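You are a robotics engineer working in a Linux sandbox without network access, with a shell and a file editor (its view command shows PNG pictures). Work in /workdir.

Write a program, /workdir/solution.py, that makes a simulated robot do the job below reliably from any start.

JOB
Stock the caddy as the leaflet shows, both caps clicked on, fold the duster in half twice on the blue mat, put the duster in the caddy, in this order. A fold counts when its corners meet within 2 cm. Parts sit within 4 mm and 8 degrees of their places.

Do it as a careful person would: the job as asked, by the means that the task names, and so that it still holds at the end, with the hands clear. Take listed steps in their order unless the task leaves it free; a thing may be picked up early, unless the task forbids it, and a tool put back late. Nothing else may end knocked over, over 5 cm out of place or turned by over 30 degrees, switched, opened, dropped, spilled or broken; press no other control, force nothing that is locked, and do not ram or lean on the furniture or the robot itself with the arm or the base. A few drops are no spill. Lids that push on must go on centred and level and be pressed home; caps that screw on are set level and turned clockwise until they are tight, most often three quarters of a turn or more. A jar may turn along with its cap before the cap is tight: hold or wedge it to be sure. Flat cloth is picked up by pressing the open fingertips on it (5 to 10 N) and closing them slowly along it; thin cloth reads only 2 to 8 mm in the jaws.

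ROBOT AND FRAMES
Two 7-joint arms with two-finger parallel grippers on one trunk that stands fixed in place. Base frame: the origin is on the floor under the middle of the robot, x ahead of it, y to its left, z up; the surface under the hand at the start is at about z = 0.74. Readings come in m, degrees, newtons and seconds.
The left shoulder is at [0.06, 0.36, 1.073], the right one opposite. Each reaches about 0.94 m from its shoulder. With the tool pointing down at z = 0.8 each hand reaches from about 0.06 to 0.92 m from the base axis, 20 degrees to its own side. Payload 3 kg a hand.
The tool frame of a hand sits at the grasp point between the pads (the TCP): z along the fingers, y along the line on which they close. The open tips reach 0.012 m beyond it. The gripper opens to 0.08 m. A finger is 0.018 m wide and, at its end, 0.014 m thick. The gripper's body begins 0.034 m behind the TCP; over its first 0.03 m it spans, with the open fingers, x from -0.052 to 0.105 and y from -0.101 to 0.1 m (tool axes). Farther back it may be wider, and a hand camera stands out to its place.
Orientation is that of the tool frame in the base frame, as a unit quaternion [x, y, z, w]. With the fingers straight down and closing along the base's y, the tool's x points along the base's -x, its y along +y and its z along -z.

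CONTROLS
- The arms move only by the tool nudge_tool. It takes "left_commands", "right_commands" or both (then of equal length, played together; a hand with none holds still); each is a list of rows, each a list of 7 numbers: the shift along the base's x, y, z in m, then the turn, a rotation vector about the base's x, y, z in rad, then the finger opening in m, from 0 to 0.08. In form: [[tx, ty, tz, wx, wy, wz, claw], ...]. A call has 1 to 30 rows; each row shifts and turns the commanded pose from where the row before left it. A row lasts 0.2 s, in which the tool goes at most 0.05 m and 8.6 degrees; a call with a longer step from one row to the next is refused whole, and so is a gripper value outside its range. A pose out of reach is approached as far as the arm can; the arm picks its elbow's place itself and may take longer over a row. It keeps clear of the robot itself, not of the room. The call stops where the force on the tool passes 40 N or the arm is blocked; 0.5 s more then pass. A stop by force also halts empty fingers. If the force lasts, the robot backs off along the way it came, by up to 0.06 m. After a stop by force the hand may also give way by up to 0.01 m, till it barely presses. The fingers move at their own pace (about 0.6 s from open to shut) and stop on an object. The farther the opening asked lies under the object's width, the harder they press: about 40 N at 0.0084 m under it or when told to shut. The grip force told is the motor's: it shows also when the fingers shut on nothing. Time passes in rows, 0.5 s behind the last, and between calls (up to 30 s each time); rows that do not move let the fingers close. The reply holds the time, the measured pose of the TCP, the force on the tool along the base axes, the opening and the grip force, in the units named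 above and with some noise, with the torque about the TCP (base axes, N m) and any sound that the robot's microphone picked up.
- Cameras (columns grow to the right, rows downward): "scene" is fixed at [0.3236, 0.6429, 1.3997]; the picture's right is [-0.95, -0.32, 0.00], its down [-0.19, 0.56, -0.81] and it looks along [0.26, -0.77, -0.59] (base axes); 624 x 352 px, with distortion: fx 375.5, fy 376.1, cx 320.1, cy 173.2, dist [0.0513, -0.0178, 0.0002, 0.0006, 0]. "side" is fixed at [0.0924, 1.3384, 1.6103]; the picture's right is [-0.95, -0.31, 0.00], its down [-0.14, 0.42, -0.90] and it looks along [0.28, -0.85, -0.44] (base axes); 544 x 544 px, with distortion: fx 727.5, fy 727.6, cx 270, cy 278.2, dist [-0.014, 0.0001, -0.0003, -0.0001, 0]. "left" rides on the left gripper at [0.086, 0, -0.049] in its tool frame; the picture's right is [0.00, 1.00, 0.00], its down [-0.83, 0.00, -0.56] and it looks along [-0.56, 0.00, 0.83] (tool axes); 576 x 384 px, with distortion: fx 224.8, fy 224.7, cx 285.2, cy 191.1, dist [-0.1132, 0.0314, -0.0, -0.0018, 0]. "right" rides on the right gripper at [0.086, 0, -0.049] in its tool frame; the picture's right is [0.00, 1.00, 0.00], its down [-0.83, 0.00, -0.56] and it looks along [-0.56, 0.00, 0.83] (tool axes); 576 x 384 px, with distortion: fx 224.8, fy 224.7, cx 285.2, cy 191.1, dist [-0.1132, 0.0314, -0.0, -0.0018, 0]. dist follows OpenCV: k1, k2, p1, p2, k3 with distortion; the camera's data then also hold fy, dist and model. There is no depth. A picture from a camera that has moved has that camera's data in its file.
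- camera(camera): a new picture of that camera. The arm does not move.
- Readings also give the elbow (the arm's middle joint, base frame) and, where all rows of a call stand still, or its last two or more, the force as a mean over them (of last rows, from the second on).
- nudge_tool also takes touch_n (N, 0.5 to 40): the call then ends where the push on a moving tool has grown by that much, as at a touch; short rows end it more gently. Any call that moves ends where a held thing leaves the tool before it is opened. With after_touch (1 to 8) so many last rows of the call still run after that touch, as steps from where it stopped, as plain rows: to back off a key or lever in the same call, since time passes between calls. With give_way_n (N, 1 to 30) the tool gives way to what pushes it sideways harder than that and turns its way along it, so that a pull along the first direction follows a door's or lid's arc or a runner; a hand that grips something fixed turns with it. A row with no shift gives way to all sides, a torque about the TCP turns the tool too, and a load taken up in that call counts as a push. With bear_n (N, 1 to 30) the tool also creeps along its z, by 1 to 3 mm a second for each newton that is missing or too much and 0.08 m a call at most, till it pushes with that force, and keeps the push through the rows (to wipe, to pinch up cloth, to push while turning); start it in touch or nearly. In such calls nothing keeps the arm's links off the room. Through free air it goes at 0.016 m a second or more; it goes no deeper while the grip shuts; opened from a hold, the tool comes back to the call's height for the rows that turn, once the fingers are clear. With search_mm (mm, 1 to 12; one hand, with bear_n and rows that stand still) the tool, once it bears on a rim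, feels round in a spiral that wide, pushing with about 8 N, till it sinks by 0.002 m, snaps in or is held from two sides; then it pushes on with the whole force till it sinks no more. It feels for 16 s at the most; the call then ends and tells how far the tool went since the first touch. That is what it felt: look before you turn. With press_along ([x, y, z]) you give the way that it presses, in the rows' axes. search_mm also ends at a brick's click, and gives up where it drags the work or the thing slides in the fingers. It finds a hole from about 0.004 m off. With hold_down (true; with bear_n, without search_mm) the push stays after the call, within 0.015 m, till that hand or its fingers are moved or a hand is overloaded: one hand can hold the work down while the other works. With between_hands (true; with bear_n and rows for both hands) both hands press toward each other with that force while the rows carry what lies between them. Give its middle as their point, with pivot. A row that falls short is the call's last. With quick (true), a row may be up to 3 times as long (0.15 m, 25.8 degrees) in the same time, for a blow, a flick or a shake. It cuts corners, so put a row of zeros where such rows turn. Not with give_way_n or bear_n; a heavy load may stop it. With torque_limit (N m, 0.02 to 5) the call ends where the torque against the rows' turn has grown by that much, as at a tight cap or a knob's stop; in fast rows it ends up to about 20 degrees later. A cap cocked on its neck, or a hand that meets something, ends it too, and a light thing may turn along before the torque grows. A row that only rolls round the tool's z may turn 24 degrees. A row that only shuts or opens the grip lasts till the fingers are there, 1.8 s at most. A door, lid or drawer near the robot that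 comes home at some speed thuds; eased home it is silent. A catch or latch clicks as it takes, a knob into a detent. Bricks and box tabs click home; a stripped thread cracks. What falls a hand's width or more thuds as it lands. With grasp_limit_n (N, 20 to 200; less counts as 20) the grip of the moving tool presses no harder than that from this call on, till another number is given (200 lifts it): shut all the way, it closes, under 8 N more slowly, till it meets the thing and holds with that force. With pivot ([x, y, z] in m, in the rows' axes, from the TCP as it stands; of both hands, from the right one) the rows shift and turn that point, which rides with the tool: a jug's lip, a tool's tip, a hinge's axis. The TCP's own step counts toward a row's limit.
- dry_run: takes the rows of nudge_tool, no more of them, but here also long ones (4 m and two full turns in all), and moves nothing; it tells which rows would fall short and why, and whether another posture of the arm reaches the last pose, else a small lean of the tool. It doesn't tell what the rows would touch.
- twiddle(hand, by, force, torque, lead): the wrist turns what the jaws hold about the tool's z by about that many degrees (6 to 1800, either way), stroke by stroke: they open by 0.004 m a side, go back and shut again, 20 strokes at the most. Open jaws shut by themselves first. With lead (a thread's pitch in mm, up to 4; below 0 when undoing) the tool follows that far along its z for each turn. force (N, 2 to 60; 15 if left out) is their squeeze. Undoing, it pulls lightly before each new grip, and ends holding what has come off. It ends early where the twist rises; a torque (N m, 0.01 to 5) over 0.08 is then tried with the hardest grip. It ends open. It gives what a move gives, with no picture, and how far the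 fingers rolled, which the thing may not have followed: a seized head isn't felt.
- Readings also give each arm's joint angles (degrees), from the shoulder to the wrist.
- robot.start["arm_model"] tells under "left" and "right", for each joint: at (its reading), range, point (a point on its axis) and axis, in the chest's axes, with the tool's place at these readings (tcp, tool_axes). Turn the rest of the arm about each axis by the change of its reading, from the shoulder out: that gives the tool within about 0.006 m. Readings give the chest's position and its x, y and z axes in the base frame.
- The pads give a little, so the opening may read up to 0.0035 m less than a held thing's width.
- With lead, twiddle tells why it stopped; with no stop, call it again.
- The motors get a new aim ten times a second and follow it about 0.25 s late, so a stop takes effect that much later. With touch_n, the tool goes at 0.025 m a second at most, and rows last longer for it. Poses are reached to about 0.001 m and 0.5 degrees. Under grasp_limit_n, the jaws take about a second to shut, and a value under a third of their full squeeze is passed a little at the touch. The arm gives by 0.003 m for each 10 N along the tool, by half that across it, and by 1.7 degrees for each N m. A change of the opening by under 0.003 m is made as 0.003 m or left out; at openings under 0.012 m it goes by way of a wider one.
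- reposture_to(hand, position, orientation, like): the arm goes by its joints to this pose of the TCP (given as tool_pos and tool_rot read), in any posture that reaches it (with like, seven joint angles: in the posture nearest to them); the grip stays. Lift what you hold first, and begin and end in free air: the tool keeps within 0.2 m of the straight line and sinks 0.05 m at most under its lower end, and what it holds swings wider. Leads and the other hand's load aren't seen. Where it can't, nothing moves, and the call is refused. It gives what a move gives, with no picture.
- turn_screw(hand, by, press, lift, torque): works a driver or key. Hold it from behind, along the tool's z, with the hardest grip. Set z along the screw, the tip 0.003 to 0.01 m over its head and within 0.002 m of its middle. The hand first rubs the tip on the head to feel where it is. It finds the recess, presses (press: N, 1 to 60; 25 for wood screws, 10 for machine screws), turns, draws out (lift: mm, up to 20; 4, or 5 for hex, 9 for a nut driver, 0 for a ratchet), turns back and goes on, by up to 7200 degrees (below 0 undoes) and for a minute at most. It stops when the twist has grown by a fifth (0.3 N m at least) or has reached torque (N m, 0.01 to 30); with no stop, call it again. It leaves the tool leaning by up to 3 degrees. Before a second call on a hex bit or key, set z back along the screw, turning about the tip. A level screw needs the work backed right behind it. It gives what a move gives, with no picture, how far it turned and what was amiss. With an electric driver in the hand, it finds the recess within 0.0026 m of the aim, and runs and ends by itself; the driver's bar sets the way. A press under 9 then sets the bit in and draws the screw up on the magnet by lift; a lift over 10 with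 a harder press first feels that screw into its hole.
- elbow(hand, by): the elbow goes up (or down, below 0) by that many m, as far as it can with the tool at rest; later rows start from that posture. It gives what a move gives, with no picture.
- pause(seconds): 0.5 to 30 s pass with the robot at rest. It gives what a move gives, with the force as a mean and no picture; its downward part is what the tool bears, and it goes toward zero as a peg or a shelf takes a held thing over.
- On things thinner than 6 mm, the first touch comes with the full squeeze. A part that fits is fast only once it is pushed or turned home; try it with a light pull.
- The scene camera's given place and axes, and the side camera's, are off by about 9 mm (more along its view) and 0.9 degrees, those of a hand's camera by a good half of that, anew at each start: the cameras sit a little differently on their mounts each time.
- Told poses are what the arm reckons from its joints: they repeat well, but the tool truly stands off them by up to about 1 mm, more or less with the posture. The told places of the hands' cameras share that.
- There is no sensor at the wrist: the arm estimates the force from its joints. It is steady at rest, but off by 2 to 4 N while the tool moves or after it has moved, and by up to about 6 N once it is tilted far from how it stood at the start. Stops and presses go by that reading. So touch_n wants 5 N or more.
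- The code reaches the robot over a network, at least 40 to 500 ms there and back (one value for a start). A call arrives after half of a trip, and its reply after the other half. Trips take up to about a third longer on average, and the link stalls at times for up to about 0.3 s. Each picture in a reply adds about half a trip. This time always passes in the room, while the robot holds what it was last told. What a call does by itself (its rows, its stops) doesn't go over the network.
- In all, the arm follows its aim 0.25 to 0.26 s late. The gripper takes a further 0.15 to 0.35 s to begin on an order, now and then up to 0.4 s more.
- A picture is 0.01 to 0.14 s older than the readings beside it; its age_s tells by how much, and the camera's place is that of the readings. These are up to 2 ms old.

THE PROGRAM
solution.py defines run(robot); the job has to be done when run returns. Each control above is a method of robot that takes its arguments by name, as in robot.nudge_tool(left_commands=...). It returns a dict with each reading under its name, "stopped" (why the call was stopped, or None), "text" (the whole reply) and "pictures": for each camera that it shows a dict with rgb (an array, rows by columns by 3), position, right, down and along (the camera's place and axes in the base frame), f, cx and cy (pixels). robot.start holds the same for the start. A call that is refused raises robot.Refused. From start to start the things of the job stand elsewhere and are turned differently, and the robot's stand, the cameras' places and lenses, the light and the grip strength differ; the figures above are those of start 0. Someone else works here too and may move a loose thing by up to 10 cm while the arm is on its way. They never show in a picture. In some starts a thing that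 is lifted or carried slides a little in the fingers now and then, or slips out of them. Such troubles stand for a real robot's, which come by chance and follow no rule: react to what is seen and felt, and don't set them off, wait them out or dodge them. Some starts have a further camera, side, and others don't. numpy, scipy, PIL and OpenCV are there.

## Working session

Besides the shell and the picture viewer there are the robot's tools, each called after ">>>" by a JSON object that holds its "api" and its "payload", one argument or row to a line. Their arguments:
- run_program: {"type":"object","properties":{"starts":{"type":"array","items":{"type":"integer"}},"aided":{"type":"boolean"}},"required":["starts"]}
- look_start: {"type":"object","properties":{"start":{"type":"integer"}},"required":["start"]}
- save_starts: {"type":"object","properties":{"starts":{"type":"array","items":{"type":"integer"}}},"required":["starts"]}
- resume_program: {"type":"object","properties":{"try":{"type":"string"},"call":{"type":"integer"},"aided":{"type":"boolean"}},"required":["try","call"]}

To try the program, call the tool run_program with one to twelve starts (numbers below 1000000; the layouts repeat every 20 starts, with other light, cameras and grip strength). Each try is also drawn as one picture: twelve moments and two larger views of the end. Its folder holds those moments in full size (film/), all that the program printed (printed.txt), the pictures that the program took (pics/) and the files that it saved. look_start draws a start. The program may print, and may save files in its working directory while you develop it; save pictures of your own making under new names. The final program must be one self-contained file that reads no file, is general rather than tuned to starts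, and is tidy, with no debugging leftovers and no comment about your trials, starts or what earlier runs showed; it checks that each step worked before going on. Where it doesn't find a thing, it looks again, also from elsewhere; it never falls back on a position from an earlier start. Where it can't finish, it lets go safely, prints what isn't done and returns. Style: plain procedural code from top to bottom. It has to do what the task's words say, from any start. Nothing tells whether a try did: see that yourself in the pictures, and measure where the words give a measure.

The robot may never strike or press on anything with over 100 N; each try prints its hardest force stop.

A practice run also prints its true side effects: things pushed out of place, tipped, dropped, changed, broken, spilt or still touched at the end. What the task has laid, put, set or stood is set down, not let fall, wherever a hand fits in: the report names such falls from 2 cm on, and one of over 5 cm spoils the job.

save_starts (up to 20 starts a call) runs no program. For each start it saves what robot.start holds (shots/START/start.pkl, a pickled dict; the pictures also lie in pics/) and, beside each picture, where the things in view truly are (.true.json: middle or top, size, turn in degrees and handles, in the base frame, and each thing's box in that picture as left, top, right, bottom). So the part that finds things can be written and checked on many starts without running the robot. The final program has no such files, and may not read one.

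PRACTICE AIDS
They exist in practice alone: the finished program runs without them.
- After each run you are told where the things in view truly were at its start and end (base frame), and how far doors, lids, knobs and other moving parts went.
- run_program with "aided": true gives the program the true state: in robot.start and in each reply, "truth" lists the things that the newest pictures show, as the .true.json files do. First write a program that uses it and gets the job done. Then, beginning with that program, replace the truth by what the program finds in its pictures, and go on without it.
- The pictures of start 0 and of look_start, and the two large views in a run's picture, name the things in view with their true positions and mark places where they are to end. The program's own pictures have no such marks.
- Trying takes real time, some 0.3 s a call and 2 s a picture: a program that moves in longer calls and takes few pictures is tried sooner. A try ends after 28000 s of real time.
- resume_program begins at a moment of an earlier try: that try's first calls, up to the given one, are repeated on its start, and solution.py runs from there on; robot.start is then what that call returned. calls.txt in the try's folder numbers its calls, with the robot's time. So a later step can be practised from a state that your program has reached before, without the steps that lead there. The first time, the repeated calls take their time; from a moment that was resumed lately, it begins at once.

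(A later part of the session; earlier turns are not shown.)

>>> {"api": "run_program", "payload": {
  "starts": [441,445,447,452,454,464,430,438],
  "aided": true
}}

```text
start 441: the program ran to its end; ended at 790 s after 328 calls; force stops 0; side effects: none; picture: runs/081_start441/film.png
truly, at the start (base frame, m): screen spray middle [0.753, -0.2, 0.788], turned -52.0 degrees; swab tube middle [0.622, -0.233, 0.775], turned 135.0 degrees; dusting brush middle [0.793, -0.371, 0.777], turned 138.0 degrees; key cleaner middle [0.768, -0.295, 0.78], turned -116.0 degrees; spray cap middle [0.69, -0.204, 0.753], turned 39.0 degrees; tube cap middle [0.583, -0.135, 0.748], turned 86.0 degrees; duster middle [0.605, 0.035, 0.766], its own corners [[0.566, 0.007, 0.741], [0.628, -0.037, 0.741], [0.588, -0.048, 0.756], [0.628, 0.112, 0.741]], 17% lying open; blue mat top [0.747, -0.158, 0.74], turned -90.0 degrees; caddy top [0.542, -0.386, 0.744], turned -90.0 degrees; caddy middle [0.574, -0.386, 0.752], turned -90.0 degrees; postal box lid flap middle [0.602, 0.3, 0.741], turned to 0.0 degrees (shut 90.0, open 0.0); postal box right lid wing middle [0.49, 0.394, 0.741], turned to 0.0 degrees (shut 90.0, open 0.0); keyboard middle [0.29, -0.708, 1.044], turned 180.0 degrees; postal box lid middle [0.602, 0.397, 0.741], turned to 0.0 degrees (shut 90.0, open 0.0)
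truly, at the end (base frame, m): screen spray middle [0.667, -0.32, 0.792], turned -54.0 degrees; swab tube middle [0.667, -0.37, 0.779], turned 137.0 degrees; dusting brush middle [0.666, -0.415, 0.781], turned 164.0 degrees; key cleaner middle [0.666, -0.456, 0.784], turned -101.0 degrees; spray cap middle [0.667, -0.32, 0.831], turned 36.0 degrees; tube cap middle [0.666, -0.37, 0.816], turned 92.0 degrees; duster middle [0.543, -0.37, 0.748], its own corners [[0.479, -0.304, 0.746], [0.483, -0.297, 0.746], [0.477, -0.31, 0.755], [0.481, -0.305, 0.745]], 26% lying open; blue mat top [0.747, -0.158, 0.74], turned -90.0 degrees; caddy top [0.542, -0.385, 0.744], turned -90.0 degrees; caddy middle [0.574, -0.386, 0.752], turned -90.0 degrees; postal box right lid wing middle [0.49, 0.394, 0.741], turned to 0.0 degrees (shut 90.0, open 0.0); postal box right back ear middle [0.48, 0.5, 0.741], turned to 0.0 degrees (shut 90.0, open 0.0); postal box lid middle [0.602, 0.397, 0.741], turned to 0.0 degrees (shut 90.0, open 0.0); postal box back wall middle [0.602, 0.499, 0.741], turned to -0.0 degrees (shut 90.0, open 0.0); postal box lid flap middle [0.602, 0.3, 0.741], turned to 0.0 degrees (shut 90.0, open 0.0); postal box middle [0.602, 0.607, 0.741], turned 180.0 degrees
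truly, parts that move: postal box lid flap turns from 90 (shut) to 0 (open) degrees: 0 at the start, 0 to 0 on the way, 0 at the end; postal box right lid wing turns from 90 (shut) to 0 (open) degrees: 0 at the start, 0 to 0 on the way, 0 at the end; postal box lid turns from 90 (shut) to 0 (open) degrees: 0 at the start, 0 to 0 on the way, 0 at the end; postal box right back ear turns from 90 (shut) to 0 (open) degrees: 0 at the start, 0 to 0 on the way, 0 at the end; postal box back wall turns from 90 (shut) to 0 (open) degrees: -0 at the start, -0 to -0 on the way, -0 at the end; postal box left lid wing turns from 90 (shut) to 0 (open) degrees: 0 at the start, 0 to 0 on the way, 0 at the end; postal box right side turns from 90 (shut) to 0 (open) degrees: 0 at the start, 0 to 0 on the way, 0 at the end; postal box left back ear turns from 90 (shut) to 0 (open) degrees: 0 at the start, 0 to 0 on the way, 0 at the end

start 445: the program ran to its end; ended at 722 s after 319 calls; force stops 0; side effects: none; picture: runs/081_start445/film.png
truly, at the start (base frame, m): screen spray middle [0.819, -0.482, 0.788], turned -98.0 degrees; swab tube middle [0.695, -0.198, 0.775], turned 139.0 degrees; dusting brush middle [0.663, -0.335, 0.777], turned 90.0 degrees; key cleaner middle [0.749, -0.282, 0.78], turned -85.0 degrees; spray cap middle [0.652, -0.29, 0.753], turned -135.0 degrees; tube cap middle [0.475, -0.269, 0.748], turned -12.0 degrees; duster middle [0.547, -0.052, 0.767], its own corners [[0.5, -0.048, 0.742], [0.496, -0.127, 0.741], [0.484, -0.119, 0.741], [0.578, 0.054, 0.741]], 18% lying open; blue mat top [0.747, -0.207, 0.74], turned -90.0 degrees; caddy top [0.561, -0.468, 0.744], turned -89.0 degrees; keyboard middle [0.29,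 -0.758, 1.044], turned -180.0 degrees; postal box lid flap middle [0.602, 0.25, 0.741], turned to 0.0 degrees (shut 90.0, open 0.0); caddy middle [0.593, -0.468, 0.752], turned -89.0 degrees; caddy leaflet middle [0.876, -0.169, 0.873], turned -90.0 degrees
truly, at the end (base frame, m): screen spray middle [0.685, -0.401, 0.792], turned -101.0 degrees; swab tube middle [0.685, -0.451, 0.779], turned 140.0 degrees; dusting brush middle [0.686, -0.498, 0.781], turned 151.0 degrees; key cleaner middle [0.685, -0.538, 0.784], turned -24.0 degrees; spray cap middle [0.685, -0.401, 0.831], turned -138.0 degrees; tube cap middle [0.685, -0.451, 0.816], turned -3.0 degrees; duster middle [0.554, -0.46, 0.749], its own corners [[0.488, -0.395, 0.751], [0.488, -0.39, 0.749], [0.49, -0.401, 0.748], [0.491, -0.398, 0.747]], 26% lying open; blue mat top [0.747, -0.207, 0.74], turned -90.0 degrees; caddy top [0.561, -0.468, 0.744], turned -89.0 degrees; caddy middle [0.593, -0.468, 0.752], turned -89.0 degrees; postal box right lid wing middle [0.49, 0.344, 0.741], turned to 0.0 degrees (shut 90.0, open 0.0); postal box right back ear middle [0.48, 0.45, 0.741], turned to 0.0 degrees (shut 90.0, open 0.0); postal box lid middle [0.602, 0.347, 0.741], turned to 0.0 degrees (shut 90.0, open 0.0); postal box back wall middle [0.602, 0.449, 0.741], turned to -0.0 degrees (shut 90.0, open 0.0); postal box lid flap middle [0.602, 0.25, 0.741], turned to 0.0 degrees (shut 90.0, open 0.0); postal box right side middle [0.48, 0.557, 0.741], turned to 0.0 degrees (shut 90.0, open 0.0)
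truly, parts that move: postal box lid flap turns from 90 (shut) to 0 (open) degrees: 0 at the start, 0 to 0 on the way, 0 at the end; postal box right lid wing turns from 90 (shut) to 0 (open) degrees: 0 at the start, 0 to 0 on the way, 0 at the end; postal box right back ear turns from 90 (shut) to 0 (open) degrees: 0 at the start, 0 to 0 on the way, 0 at the end; postal box lid turns from 90 (shut) to 0 (open) degrees: 0 at the start, 0 to 0 on the way, 0 at the end; postal box back wall turns from 90 (shut) to 0 (open) degrees: -0 at the start, -0 to -0 on the way, -0 at the end; postal box right side turns from 90 (shut) to 0 (open) degrees: 0 at the start, 0 to 0 on the way, 0 at the end; postal box left lid wing turns from 90 (shut) to 0 (open) degrees: 0 at the start, 0 to 0 on the way, 0 at the end; postal box left back ear turns from 90 (shut) to 0 (open) degrees: 0 at the start, 0 to 0 on the way, 0 at the end

start 447: the program ran to its end; ended at 2237 s after 863 calls; force stops 0; side effects: none; picture: runs/081_start447/film.png
truly, at the start (base frame, m): screen spray middle [0.763, -0.359, 0.788], turned -55.0 degrees; swab tube middle [0.66, -0.232, 0.775], turned 79.0 degrees; dusting brush middle [0.809, -0.509, 0.777], turned 51.0 degrees; key cleaner middle [0.811, -0.426, 0.78], turned -109.0 degrees; spray cap middle [0.602, -0.262, 0.753], turned -36.0 degrees; tube cap middle [0.724, -0.271, 0.748], turned -45.0 degrees; duster middle [0.55, -0.064, 0.759], its own corners [[0.517, -0.094, 0.741], [0.597, -0.125, 0.741], [0.531, -0.134, 0.785], [0.576, 0.036, 0.741]], 18% lying open; blue mat top [0.747, -0.258, 0.74], turned -90.0 degrees; caddy top [0.542, -0.486, 0.744], turned -90.0 degrees; caddy middle [0.574, -0.486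, 0.752], turned -90.0 degrees; keyboard middle [0.29, -0.808, 1.044], turned -180.0 degrees; postal box lid flap middle [0.602, 0.2, 0.741], turned to 0.0 degrees (shut 90.0, open 0.0); postal box lid middle [0.602, 0.297, 0.741], turned to 0.0 degrees (shut 90.0, open 0.0); postal box left lid wing middle [0.714, 0.294, 0.741], turned to 0.0 degrees (shut 90.0, open 0.0); postal box right lid wing middle [0.49, 0.294, 0.741], turned to 0.0 degrees (shut 90.0, open 0.0)
truly, at the end (base frame, m): screen spray middle [0.666, -0.419, 0.792], turned -61.0 degrees; swab tube middle [0.667, -0.469, 0.779], turned 86.0 degrees; dusting brush middle [0.666, -0.515, 0.781], turned 92.0 degrees; key cleaner middle [0.667, -0.557, 0.784], turned -61.0 degrees; spray cap middle [0.666, -0.419, 0.831], turned -35.0 degrees; tube cap middle [0.667, -0.469, 0.816], turned -27.0 degrees; duster middle [0.543, -0.486, 0.749], its own corners [[0.477, -0.421, 0.749], [0.487, -0.432, 0.749], [0.473, -0.425, 0.756], [0.48, -0.422, 0.748]], 26% lying open; blue mat top [0.747, -0.258, 0.74], turned -90.0 degrees; caddy top [0.542, -0.485, 0.744], turned -90.0 degrees; caddy middle [0.574, -0.485, 0.752], turned -90.0 degrees; postal box right back ear middle [0.48, 0.4, 0.741], turned to 0.0 degrees (shut 90.0, open 0.0); postal box right lid wing middle [0.49, 0.294, 0.741], turned to 0.0 degrees (shut 90.0, open 0.0); postal box back wall middle [0.602, 0.399, 0.741], turned to -0.0 degrees (shut 90.0, open 0.0); postal box right side middle [0.48, 0.507, 0.741], turned to 0.0 degrees (shut 90.0, open 0.0); postal box lid middle [0.602, 0.297, 0.741], turned to 0.0 degrees (shut 90.0, open 0.0); postal box middle [0.602, 0.507, 0.741], turned -180.0 degrees
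truly, parts that move: postal box lid flap turns from 90 (shut) to 0 (open) degrees: 0 at the start, 0 to 0 on the way, 0 at the end; postal box lid turns from 90 (shut) to 0 (open) degrees: 0 at the start, 0 to 0 on the way, 0 at the end; postal box left lid wing turns from 90 (shut) to 0 (open) degrees: 0 at the start, 0 to 0 on the way, 0 at the end; postal box right lid wing turns from 90 (shut) to 0 (open) degrees: 0 at the start, 0 to 0 on the way, 0 at the end; postal box right back ear turns from 90 (shut) to 0 (open) degrees: 0 at the start, 0 to 0 on the way, 0 at the end; postal box back wall turns from 90 (shut) to 0 (open) degrees: -0 at the start, -0 to -0 on the way, -0 at the end; postal box right side turns from 90 (shut) to 0 (open) degrees: 0 at the start, 0 to 0 on the way, 0 at the end; postal box left back ear turns from 90 (shut) to 0 (open) degrees: 0 at the start, 0 to 0 on the way, 0 at the end

start 452: the program ran to its end; ended at 1699 s after 615 calls; force stops 0; side effects: none; picture: runs/081_start452/film.png
truly, at the start (base frame, m): screen spray middle [0.782, -0.19, 0.788], turned 114.0 degrees; swab tube middle [0.744, -0.261, 0.775], turned 0.0 degrees; dusting brush middle [0.618, -0.209, 0.777], turned -145.0 degrees; key cleaner middle [0.692, -0.209, 0.78], turned -97.0 degrees; spray cap middle [0.57, -0.254, 0.753], turned 174.0 degrees; tube cap middle [0.556, -0.19, 0.748], turned 156.0 degrees; duster middle [0.58, -0.037, 0.766], its own corners [[0.546, -0.063, 0.741], [0.614, -0.098, 0.741], [0.587, -0.128, 0.741], [0.601, 0.038, 0.741]], 16% lying open; blue mat top [0.747, -0.158, 0.74], turned -90.0 degrees; caddy top [0.542, -0.386, 0.744], turned -90.0 degrees; caddy middle [0.574, -0.386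, 0.752], turned -90.0 degrees; keyboard middle [0.29, -0.708, 1.044], turned 180.0 degrees; postal box lid flap middle [0.602, 0.3, 0.741], turned to 0.0 degrees (shut 90.0, open 0.0)
truly, at the end (base frame, m): screen spray middle [0.667, -0.32, 0.792], turned 112.0 degrees; swab tube middle [0.667, -0.371, 0.779], turned 141.0 degrees; dusting brush middle [0.667, -0.416, 0.781], turned -22.0 degrees; key cleaner middle [0.666, -0.457, 0.784], turned -60.0 degrees; spray cap middle [0.667, -0.32, 0.831], turned -177.0 degrees; tube cap middle [0.667, -0.371, 0.816], turned -158.0 degrees; duster middle [0.534, -0.375, 0.749], its own corners [[0.468, -0.313, 0.755], [0.475, -0.302, 0.745], [0.469, -0.311, 0.748], [0.47, -0.318, 0.745]], 26% lying open; blue mat top [0.747, -0.158, 0.74], turned -90.0 degrees; caddy top [0.542, -0.385, 0.744], turned -90.0 degrees; caddy middle [0.574, -0.385, 0.752], turned -90.0 degrees; postal box right lid wing middle [0.49, 0.394, 0.741], turned to 0.0 degrees (shut 90.0, open 0.0); postal box right back ear middle [0.48, 0.5, 0.741], turned to 0.0 degrees (shut 90.0, open 0.0); postal box lid middle [0.602, 0.397, 0.741], turned to 0.0 degrees (shut 90.0, open 0.0); postal box back wall middle [0.602, 0.499, 0.741], turned to -0.0 degrees (shut 90.0, open 0.0); postal box lid flap middle [0.602, 0.3, 0.741], turned to 0.0 degrees (shut 90.0, open 0.0); postal box middle [0.602, 0.607, 0.741], turned 180.0 degrees
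truly, parts that move: postal box lid flap turns from 90 (shut) to 0 (open) degrees: 0 at the start, 0 to 0 on the way, 0 at the end; postal box right lid wing turns from 90 (shut) to 0 (open) degrees: 0 at the start, 0 to 0 on the way, 0 at the end; postal box right back ear turns from 90 (shut) to 0 (open) degrees: 0 at the start, 0 to 0 on the way, 0 at the end; postal box lid turns from 90 (shut) to 0 (open) degrees: 0 at the start, 0 to 0 on the way, 0 at the end; postal box back wall turns from 90 (shut) to 0 (open) degrees: -0 at the start, -0 to -0 on the way, -0 at the end; postal box left lid wing turns from 90 (shut) to 0 (open) degrees: 0 at the start, 0 to 0 on the way, 0 at the end; postal box right side turns from 90 (shut) to 0 (open) degrees: 0 at the start, 0 to 0 on the way, 0 at the end; postal box left back ear turns from 90 (shut) to 0 (open) degrees: 0 at the start, 0 to 0 on the way, 0 at the end

start 454: the program ran to its end; ended at 446 s after 154 calls; force stops 1, the hardest at 40 N; side effects: none; picture: runs/081_start454/film.png
truly, at the start (base frame, m): screen spray middle [0.881, -0.48, 0.788], turned -41.0 degrees; swab tube middle [0.788, -0.363, 0.775], turned 90.0 degrees; dusting brush middle [0.678, -0.147, 0.777], turned -46.0 degrees; key cleaner middle [0.766, -0.323, 0.78], turned -81.0 degrees; spray cap middle [0.728, -0.246, 0.753], turned -173.0 degrees; tube cap middle [0.643, -0.257, 0.748], turned 23.0 degrees; duster middle [0.658, -0.018, 0.756], its own corners [[0.614, -0.026, 0.741], [0.667, -0.084, 0.741], [0.71, -0.117, 0.744], [0.706, 0.1, 0.743]], 31% lying open; blue mat top [0.747, -0.207, 0.74], turned -90.0 degrees; caddy top [0.538, -0.447, 0.744], turned -84.0 degrees; caddy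 middle [0.57, -0.444, 0.752], turned -84.0 degrees; postal box lid flap middle [0.602, 0.25, 0.741], turned to 0.0 degrees (shut 90.0, open 0.0); keyboard middle [0.29, -0.758, 1.044], turned -180.0 degrees; postal box right lid wing middle [0.49, 0.344, 0.741], turned to 0.0 degrees (shut 90.0, open 0.0)
truly, at the end (base frame, m): screen spray middle [0.52, -0.212, 0.755], turned -108.0 degrees; swab tube middle [0.788, -0.363, 0.775], turned 90.0 degrees; dusting brush middle [0.678, -0.147, 0.777], turned -46.0 degrees; key cleaner middle [0.766, -0.323, 0.78], turned -81.0 degrees; spray cap middle [0.557, -0.225, 0.755], turned 72.0 degrees; tube cap middle [0.643, -0.257, 0.748], turned 23.0 degrees; duster middle [0.658, -0.018, 0.756], its own corners [[0.614, -0.026, 0.741], [0.667, -0.084, 0.741], [0.71, -0.117, 0.744], [0.706, 0.1, 0.743]], 31% lying open; blue mat top [0.747, -0.207, 0.74], turned -90.0 degrees; caddy top [0.538, -0.447, 0.744], turned -84.0 degrees; caddy middle [0.57, -0.444, 0.752], turned -84.0 degrees; postal box right lid wing middle [0.49, 0.344, 0.741], turned to 0.0 degrees (shut 90.0, open 0.0); postal box right back ear middle [0.48, 0.45, 0.741], turned to 0.0 degrees (shut 90.0, open 0.0); caddy leaflet middle [0.941, -0.163, 0.873], turned -82.0 degrees; postal box lid middle [0.602, 0.347, 0.741], turned to 0.0 degrees (shut 90.0, open 0.0); postal box lid flap middle [0.602, 0.25, 0.741], turned to 0.0 degrees (shut 90.0, open 0.0); postal box back wall middle [0.602, 0.449, 0.741], turned to -0.0 degrees (shut 90.0, open 0.0)
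truly, parts that move: postal box lid flap turns from 90 (shut) to 0 (open) degrees: 0 at the start, 0 to 0 on the way, 0 at the end; postal box right lid wing turns from 90 (shut) to 0 (open) degrees: 0 at the start, 0 to 0 on the way, 0 at the end; postal box right back ear turns from 90 (shut) to 0 (open) degrees: 0 at the start, 0 to 0 on the way, 0 at the end; postal box lid turns from 90 (shut) to 0 (open) degrees: 0 at the start, 0 to 0 on the way, 0 at the end; postal box back wall turns from 90 (shut) to 0 (open) degrees: -0 at the start, -0 to -0 on the way, -0 at the end

start 464: the program ran to its end; ended at 1783 s after 750 calls; force stops 5, the hardest at 40 N; side effects: none; picture: runs/081_start464/film.png
truly, at the start (base frame, m): screen spray middle [0.437, -0.24, 0.788], turned 23.0 degrees; swab tube middle [0.598, -0.274, 0.775], turned 95.0 degrees; dusting brush middle [0.524, -0.213, 0.777], turned 43.0 degrees; key cleaner middle [0.531, -0.341, 0.78], turned -100.0 degrees; spray cap middle [0.22, -0.231, 0.753], turned -96.0 degrees; tube cap middle [0.243, -0.134, 0.748], turned 131.0 degrees; duster middle [0.455, 0.002, 0.76], its own corners [[0.42, -0.008, 0.741], [0.476, -0.066, 0.741], [0.437, -0.082, 0.772], [0.509, 0.114, 0.742]], 24% lying open; blue mat top [0.547, -0.157, 0.74], turned -90.0 degrees; caddy top [0.342, -0.386, 0.744], turned -90.0 degrees; caddy middle [0.374, -0.386, 0.752], turned -90.0 degrees; caddy leaflet middle [0.755, -0.204, 0.873], turned -96.0 degrees
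truly, at the end (base frame, m): screen spray middle [0.466, -0.32, 0.792], turned -19.0 degrees; swab tube middle [0.467, -0.37, 0.779], turned 153.0 degrees; dusting brush middle [0.466, -0.415, 0.781], turned 100.0 degrees; key cleaner middle [0.466, -0.457, 0.784], turned 177.0 degrees; spray cap middle [0.466, -0.32, 0.831], turned -99.0 degrees; tube cap middle [0.467, -0.369, 0.816], turned -27.0 degrees; duster middle [0.337, -0.38, 0.75], its own corners [[0.273, -0.315, 0.746], [0.28, -0.315, 0.757], [0.277, -0.308, 0.756], [0.268, -0.325, 0.751]], 25% lying open; blue mat top [0.547, -0.157, 0.74], turned -90.0 degrees; caddy top [0.342, -0.385, 0.744], turned -90.0 degrees; caddy middle [0.374, -0.385, 0.752], turned -90.0 degrees; postal box lid middle [0.402, 0.397, 0.741], turned to 0.0 degrees (shut 90.0, open 0.0); postal box left lid wing middle [0.514, 0.394, 0.741], turned to 0.0 degrees (shut 90.0, open 0.0); postal box back wall middle [0.402, 0.499, 0.741], turned to -0.0 degrees (shut 90.0, open 0.0); postal box left back ear middle [0.524, 0.5, 0.741], turned to 0.0 degrees (shut 90.0, open 0.0); postal box lid flap middle [0.402, 0.3, 0.741], turned to 0.0 degrees (shut 90.0, open 0.0); postal box right lid wing middle [0.29, 0.394, 0.741], turned to 0.0 degrees (shut 90.0, open 0.0)
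truly, parts that move: postal box lid flap turns from 90 (shut) to 0 (open) degrees: 0 at the start, 0 to 0 on the way, 0 at the end; postal box lid turns from 90 (shut) to 0 (open) degrees: 0 at the start, 0 to 0 on the way, 0 at the end; postal box left lid wing turns from 90 (shut) to 0 (open) degrees: 0 at the start, 0 to 0 on the way, 0 at the end; postal box right lid wing turns from 90 (shut) to 0 (open) degrees: 0 at the start, 0 to 0 on the way, 0 at the end; postal box left back ear turns from 90 (shut) to 0 (open) degrees: 0 at the start, 0 to 0 on the way, 0 at the end; postal box back wall turns from 90 (shut) to 0 (open) degrees: -0 at the start, -0 to -0 on the way, -0 at the end; postal box right back ear turns from 90 (shut) to 0 (open) degrees: 0 at the start, 0 to 0 on the way, 0 at the end

start 430: the program ran to its end; ended at 689 s after 182 calls; force stops 0; side effects: none; picture: runs/081_start430/film.png
truly, at the start (base frame, m): screen spray middle [0.81, -0.245, 0.788], turned 131.0 degrees; swab tube middle [0.861, -0.35, 0.775], turned -166.0 degrees; dusting brush middle [0.53, -0.099, 0.777], turned -66.0 degrees; key cleaner middle [0.77, -0.356, 0.78], turned -123.0 degrees; spray cap middle [0.778, -0.185, 0.753], turned -50.0 degrees; tube cap middle [0.596, -0.171, 0.748], turned 161.0 degrees; duster middle [0.604, -0.04, 0.76], its own corners [[0.568, -0.051, 0.741], [0.624, -0.114, 0.741], [0.566, -0.116, 0.792], [0.665, 0.08, 0.742]], 25% lying open; blue mat top [0.797, -0.158, 0.74], turned -90.0 degrees; caddy top [0.632, -0.313, 0.744], turned 173.0 degrees; caddy middle [0.628, -0.345, 0.752], turned 173.0 degrees; postal box lid flap middle [0.652, 0.3, 0.741], turned to 0.0 degrees (shut 90.0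, open 0.0); keyboard middle [0.34, -0.708, 1.044], turned 180.0 degrees; postal box right lid wing middle [0.54, 0.394, 0.741], turned to 0.0 degrees (shut 90.0, open 0.0)
truly, at the end (base frame, m): screen spray middle [0.684, -0.444, 0.792], turned 114.0 degrees; swab tube middle [0.86, -0.349, 0.776], turned -175.0 degrees; dusting brush middle [0.53, -0.099, 0.777], turned -66.0 degrees; key cleaner middle [0.77, -0.356, 0.78], turned -123.0 degrees; spray cap middle [0.684, -0.444, 0.831], turned -46.0 degrees; tube cap middle [0.627, -0.438, 0.758], turned 83.0 degrees; duster middle [0.604, -0.04, 0.76], its own corners [[0.568, -0.051, 0.741], [0.624, -0.114, 0.741], [0.566, -0.116, 0.792], [0.665, 0.08, 0.742]], 25% lying open; blue mat top [0.797, -0.158, 0.74], turned -90.0 degrees; caddy top [0.632, -0.313, 0.744], turned 173.0 degrees; caddy leaflet middle [0.965, -0.081, 0.873], turned -90.0 degrees; caddy middle [0.629, -0.345, 0.752], turned 173.0 degrees; postal box right lid wing middle [0.54, 0.394, 0.741], turned to 0.0 degrees (shut 90.0, open 0.0); postal box right back ear middle [0.53, 0.5, 0.741], turned to 0.0 degrees (shut 90.0, open 0.0); postal box lid flap middle [0.652, 0.3, 0.741], turned to 0.0 degrees (shut 90.0, open 0.0)
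truly, parts that move: postal box lid flap turns from 90 (shut) to 0 (open) degrees: 0 at the start, 0 to 0 on the way, 0 at the end; postal box right lid wing turns from 90 (shut) to 0 (open) degrees: 0 at the start, 0 to 0 on the way, 0 at the end; postal box right back ear turns from 90 (shut) to 0 (open) degrees: 0 at the start, 0 to 0 on the way, 0 at the end; tool box lid turns from 0 (shut) to 105 (open) degrees: -0 at the start, -0 to -0 on the way, -0 at the end

start 438: the program ran to its end; ended at 1390 s after 528 calls; force stops 1, the hardest at 40 N; side effects: none; picture: runs/081_start438/film.png
truly, at the start (base frame, m): screen spray middle [0.743, -0.264, 0.788], turned -170.0 degrees; swab tube middle [0.763, -0.448, 0.775], turned -108.0 degrees; dusting brush middle [0.591, -0.168, 0.777], turned -122.0 degrees; key cleaner middle [0.696, -0.283, 0.78], turned -97.0 degrees; spray cap middle [0.721, -0.21, 0.753], turned 160.0 degrees; tube cap middle [0.647, -0.293, 0.748], turned 89.0 degrees; duster middle [0.587, -0.079, 0.761], its own corners [[0.547, -0.099, 0.741], [0.617, -0.145, 0.741], [0.564, -0.131, 0.805], [0.614, 0.044, 0.742]], 21% lying open; blue mat top [0.697, -0.207, 0.74], turned -90.0 degrees; caddy top [0.506, -0.36, 0.744], turned 178.0 degrees; caddy middle [0.505, -0.392, 0.752], turned 178.0 degrees; keyboard middle [0.24, -0.758, 1.044], turned -180.0 degrees; postal box lid flap middle [0.552, 0.25, 0.741], turned to 0.0 degrees (shut 90.0, open 0.0)
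truly, at the end (base frame, m): screen spray middle [0.568, -0.487, 0.792], turned -170.0 degrees; swab tube middle [0.517, -0.485, 0.779], turned -108.0 degrees; dusting brush middle [0.471, -0.483, 0.781], turned -62.0 degrees; key cleaner middle [0.43, -0.481, 0.784], turned -130.0 degrees; spray cap middle [0.568, -0.487, 0.831], turned 163.0 degrees; tube cap middle [0.517, -0.485, 0.816], turned 44.0 degrees; duster middle [0.512, -0.361, 0.749], its own corners [[0.583, -0.305, 0.748], [0.568, -0.297, 0.755], [0.584, -0.3, 0.76], [0.58, -0.297, 0.748]], 26% lying open; blue mat top [0.697, -0.207, 0.74], turned -90.0 degrees; caddy top [0.506, -0.36, 0.744], turned 178.0 degrees; caddy middle [0.505, -0.392, 0.752], turned 178.0 degrees; postal box right lid wing middle [0.44, 0.344, 0.741], turned to 0.0 degrees (shut 90.0, open 0.0); postal box right back ear middle [0.43, 0.45, 0.741], turned to 0.0 degrees (shut 90.0, open 0.0); postal box lid middle [0.552, 0.347, 0.741], turned to 0.0 degrees (shut 90.0, open 0.0); postal box back wall middle [0.552, 0.449, 0.741], turned to -0.0 degrees (shut 90.0, open 0.0); postal box lid flap middle [0.552, 0.25, 0.741], turned to 0.0 degrees (shut 90.0, open 0.0); postal box right side middle [0.43, 0.557, 0.741], turned to 0.0 degrees (shut 90.0, open 0.0)
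truly, parts that move: postal box lid flap turns from 90 (shut) to 0 (open) degrees: 0 at the start, 0 to 0 on the way, 0 at the end; postal box right lid wing turns from 90 (shut) to 0 (open) degrees: 0 at the start, 0 to 0 on the way, 0 at the end; postal box right back ear turns from 90 (shut) to 0 (open) degrees: 0 at the start, 0 to 0 on the way, 0 at the end; postal box lid turns from 90 (shut) to 0 (open) degrees: 0 at the start, 0 to 0 on the way, 0 at the end; postal box back wall turns from 90 (shut) to 0 (open) degrees: -0 at the start, -0 to -0 on the way, -0 at the end; postal box right side turns from 90 (shut) to 0 (open) degrees: 0 at the start, 0 to 0 on the way, 0 at the end; tool box lid turns from 0 (shut) to 105 (open) degrees: -0 at the start, -0 to -0 on the way, -0 at the end; postal box left lid wing turns from 90 (shut) to 0 (open) degrees: 0 at the start, 0 to 0 on the way, 0 at the end
```

```bash
cd /workdir && ls && ls src && wc -l src/*.py && ls -d tries/081* runs/081* 2>/dev/null; cat rl.py
```

```text
__pycache__
b.sh
cm.py
cv.py
cz.py
de.py
de2.py
dev.py
ds.py
dt.py
dv.py
ed.py
f1.py
f2.py
fin.sh
fs.py
l.sh
lint.py
ll.sh
mk.py
mont.py
ov.py
pics
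pm.py
prof.py
pt.py
pv.py
rc.py
rl.py
rs.py
runs
shots
sm.py
solution.py
sp.py
src
src_bak1
src_bak10
src_bak11
src_bak2
src_bak3
src_bak4
src_bak5
src_bak6
src_bak7
src_bak8
src_bak9
start0
t1.py
t10.py
t11.py
t12.py
t13.py
t2.py
t3.py
t4.py
t5.py
t6.py
t7.py
t8.py
t9.py
v
a_motion.py
b_vision.py
c_things.py
d_stock.py
e_cloth.py
f_fold.py
g_run.py
t_all.py
t_cloth.py
t_common.py
t_elbow.py
t_fold.py
t_points.py
t_stock.py
t_x.py
t_y.py
   142 src/a_motion.py
   182 src/b_vision.py
   340 src/c_things.py
   523 src/d_stock.py
   475 src/e_cloth.py
   238 src/f_fold.py
    41 src/g_run.py
    21 src/t_all.py
     8 src/t_cloth.py
    80 src/t_common.py
    12 src/t_elbow.py
     9 src/t_fold.py
    13 src/t_points.py
    10 src/t_stock.py
    22 src/t_x.py
    24 src/t_y.py
  2140 total
runs/081_start430
runs/081_start438
runs/081_start441
runs/081_start445
runs/081_start447
runs/081_start452
runs/081_start454
runs/081_start464
# rl.py prefix [max per part]: compact recovery log
import sys,glob,re
M=int(sys.argv[2]) if len(sys.argv)>2 else 4
mm=lambda s:'('+' '.join(str(round(1000*float(x))) for x in re.findall(r'-?\d+\.\d*(?:e-\d+)?',s)[:3])+')'
for d in sorted(glob.glob('runs/'+sys.argv[1].replace('_','_start')+'*')):
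    out=d; n=0; last=''
    for l in open(d+'/printed.txt'):
        w=l.split(); B=re.findall(r'\[([^\[\]]*)\]',l)
        if not w: continue
        if w[0]=='==': out+='\n'+l.strip(); n=0
        elif w[0] in('FAILED','Stopped:'): out+='\n  '+l.strip()[:50]; n=0
        elif w[0]=='standing': last=f's{w[-2]}/{w[-1]}'
        elif w[0]=='lying': last+=f' l{w[-2]}/{w[-1]} h{w[-3]}'
        elif w[0]=='search':
            n+=1
            if n<=M: out+=f'\n  {mm(B[0])} {last}'.replace('0.','.')
            else: out+='+'
        elif n>M: pass
        elif w[0]=='hollow': out+=' o'+w[1]
        elif w[0]=='TRUE': out+=' T'+(mm(B[0]) if B else '')
        elif w[0]=='turn': out+=f" turn[{' '.join(B[2].replace('.','').split())}]{round(1000*float(w[-1]))}"
        elif w[0]=='gripped': out+=f' w{1000*float(w[1]):.0f}'
        elif w[0]=='aside': out+=f' to{mm(B[0]).replace(" 740","")}{round(1000*float(w[-4]))}'
        elif w[0]=='STOP': out+=f' STOP{w[1]}'+('slip' if 'held thing' in l else '')
        elif w[0]=='seated' and float(w[-1])>.5: out+=' seated'
    print(out)
```

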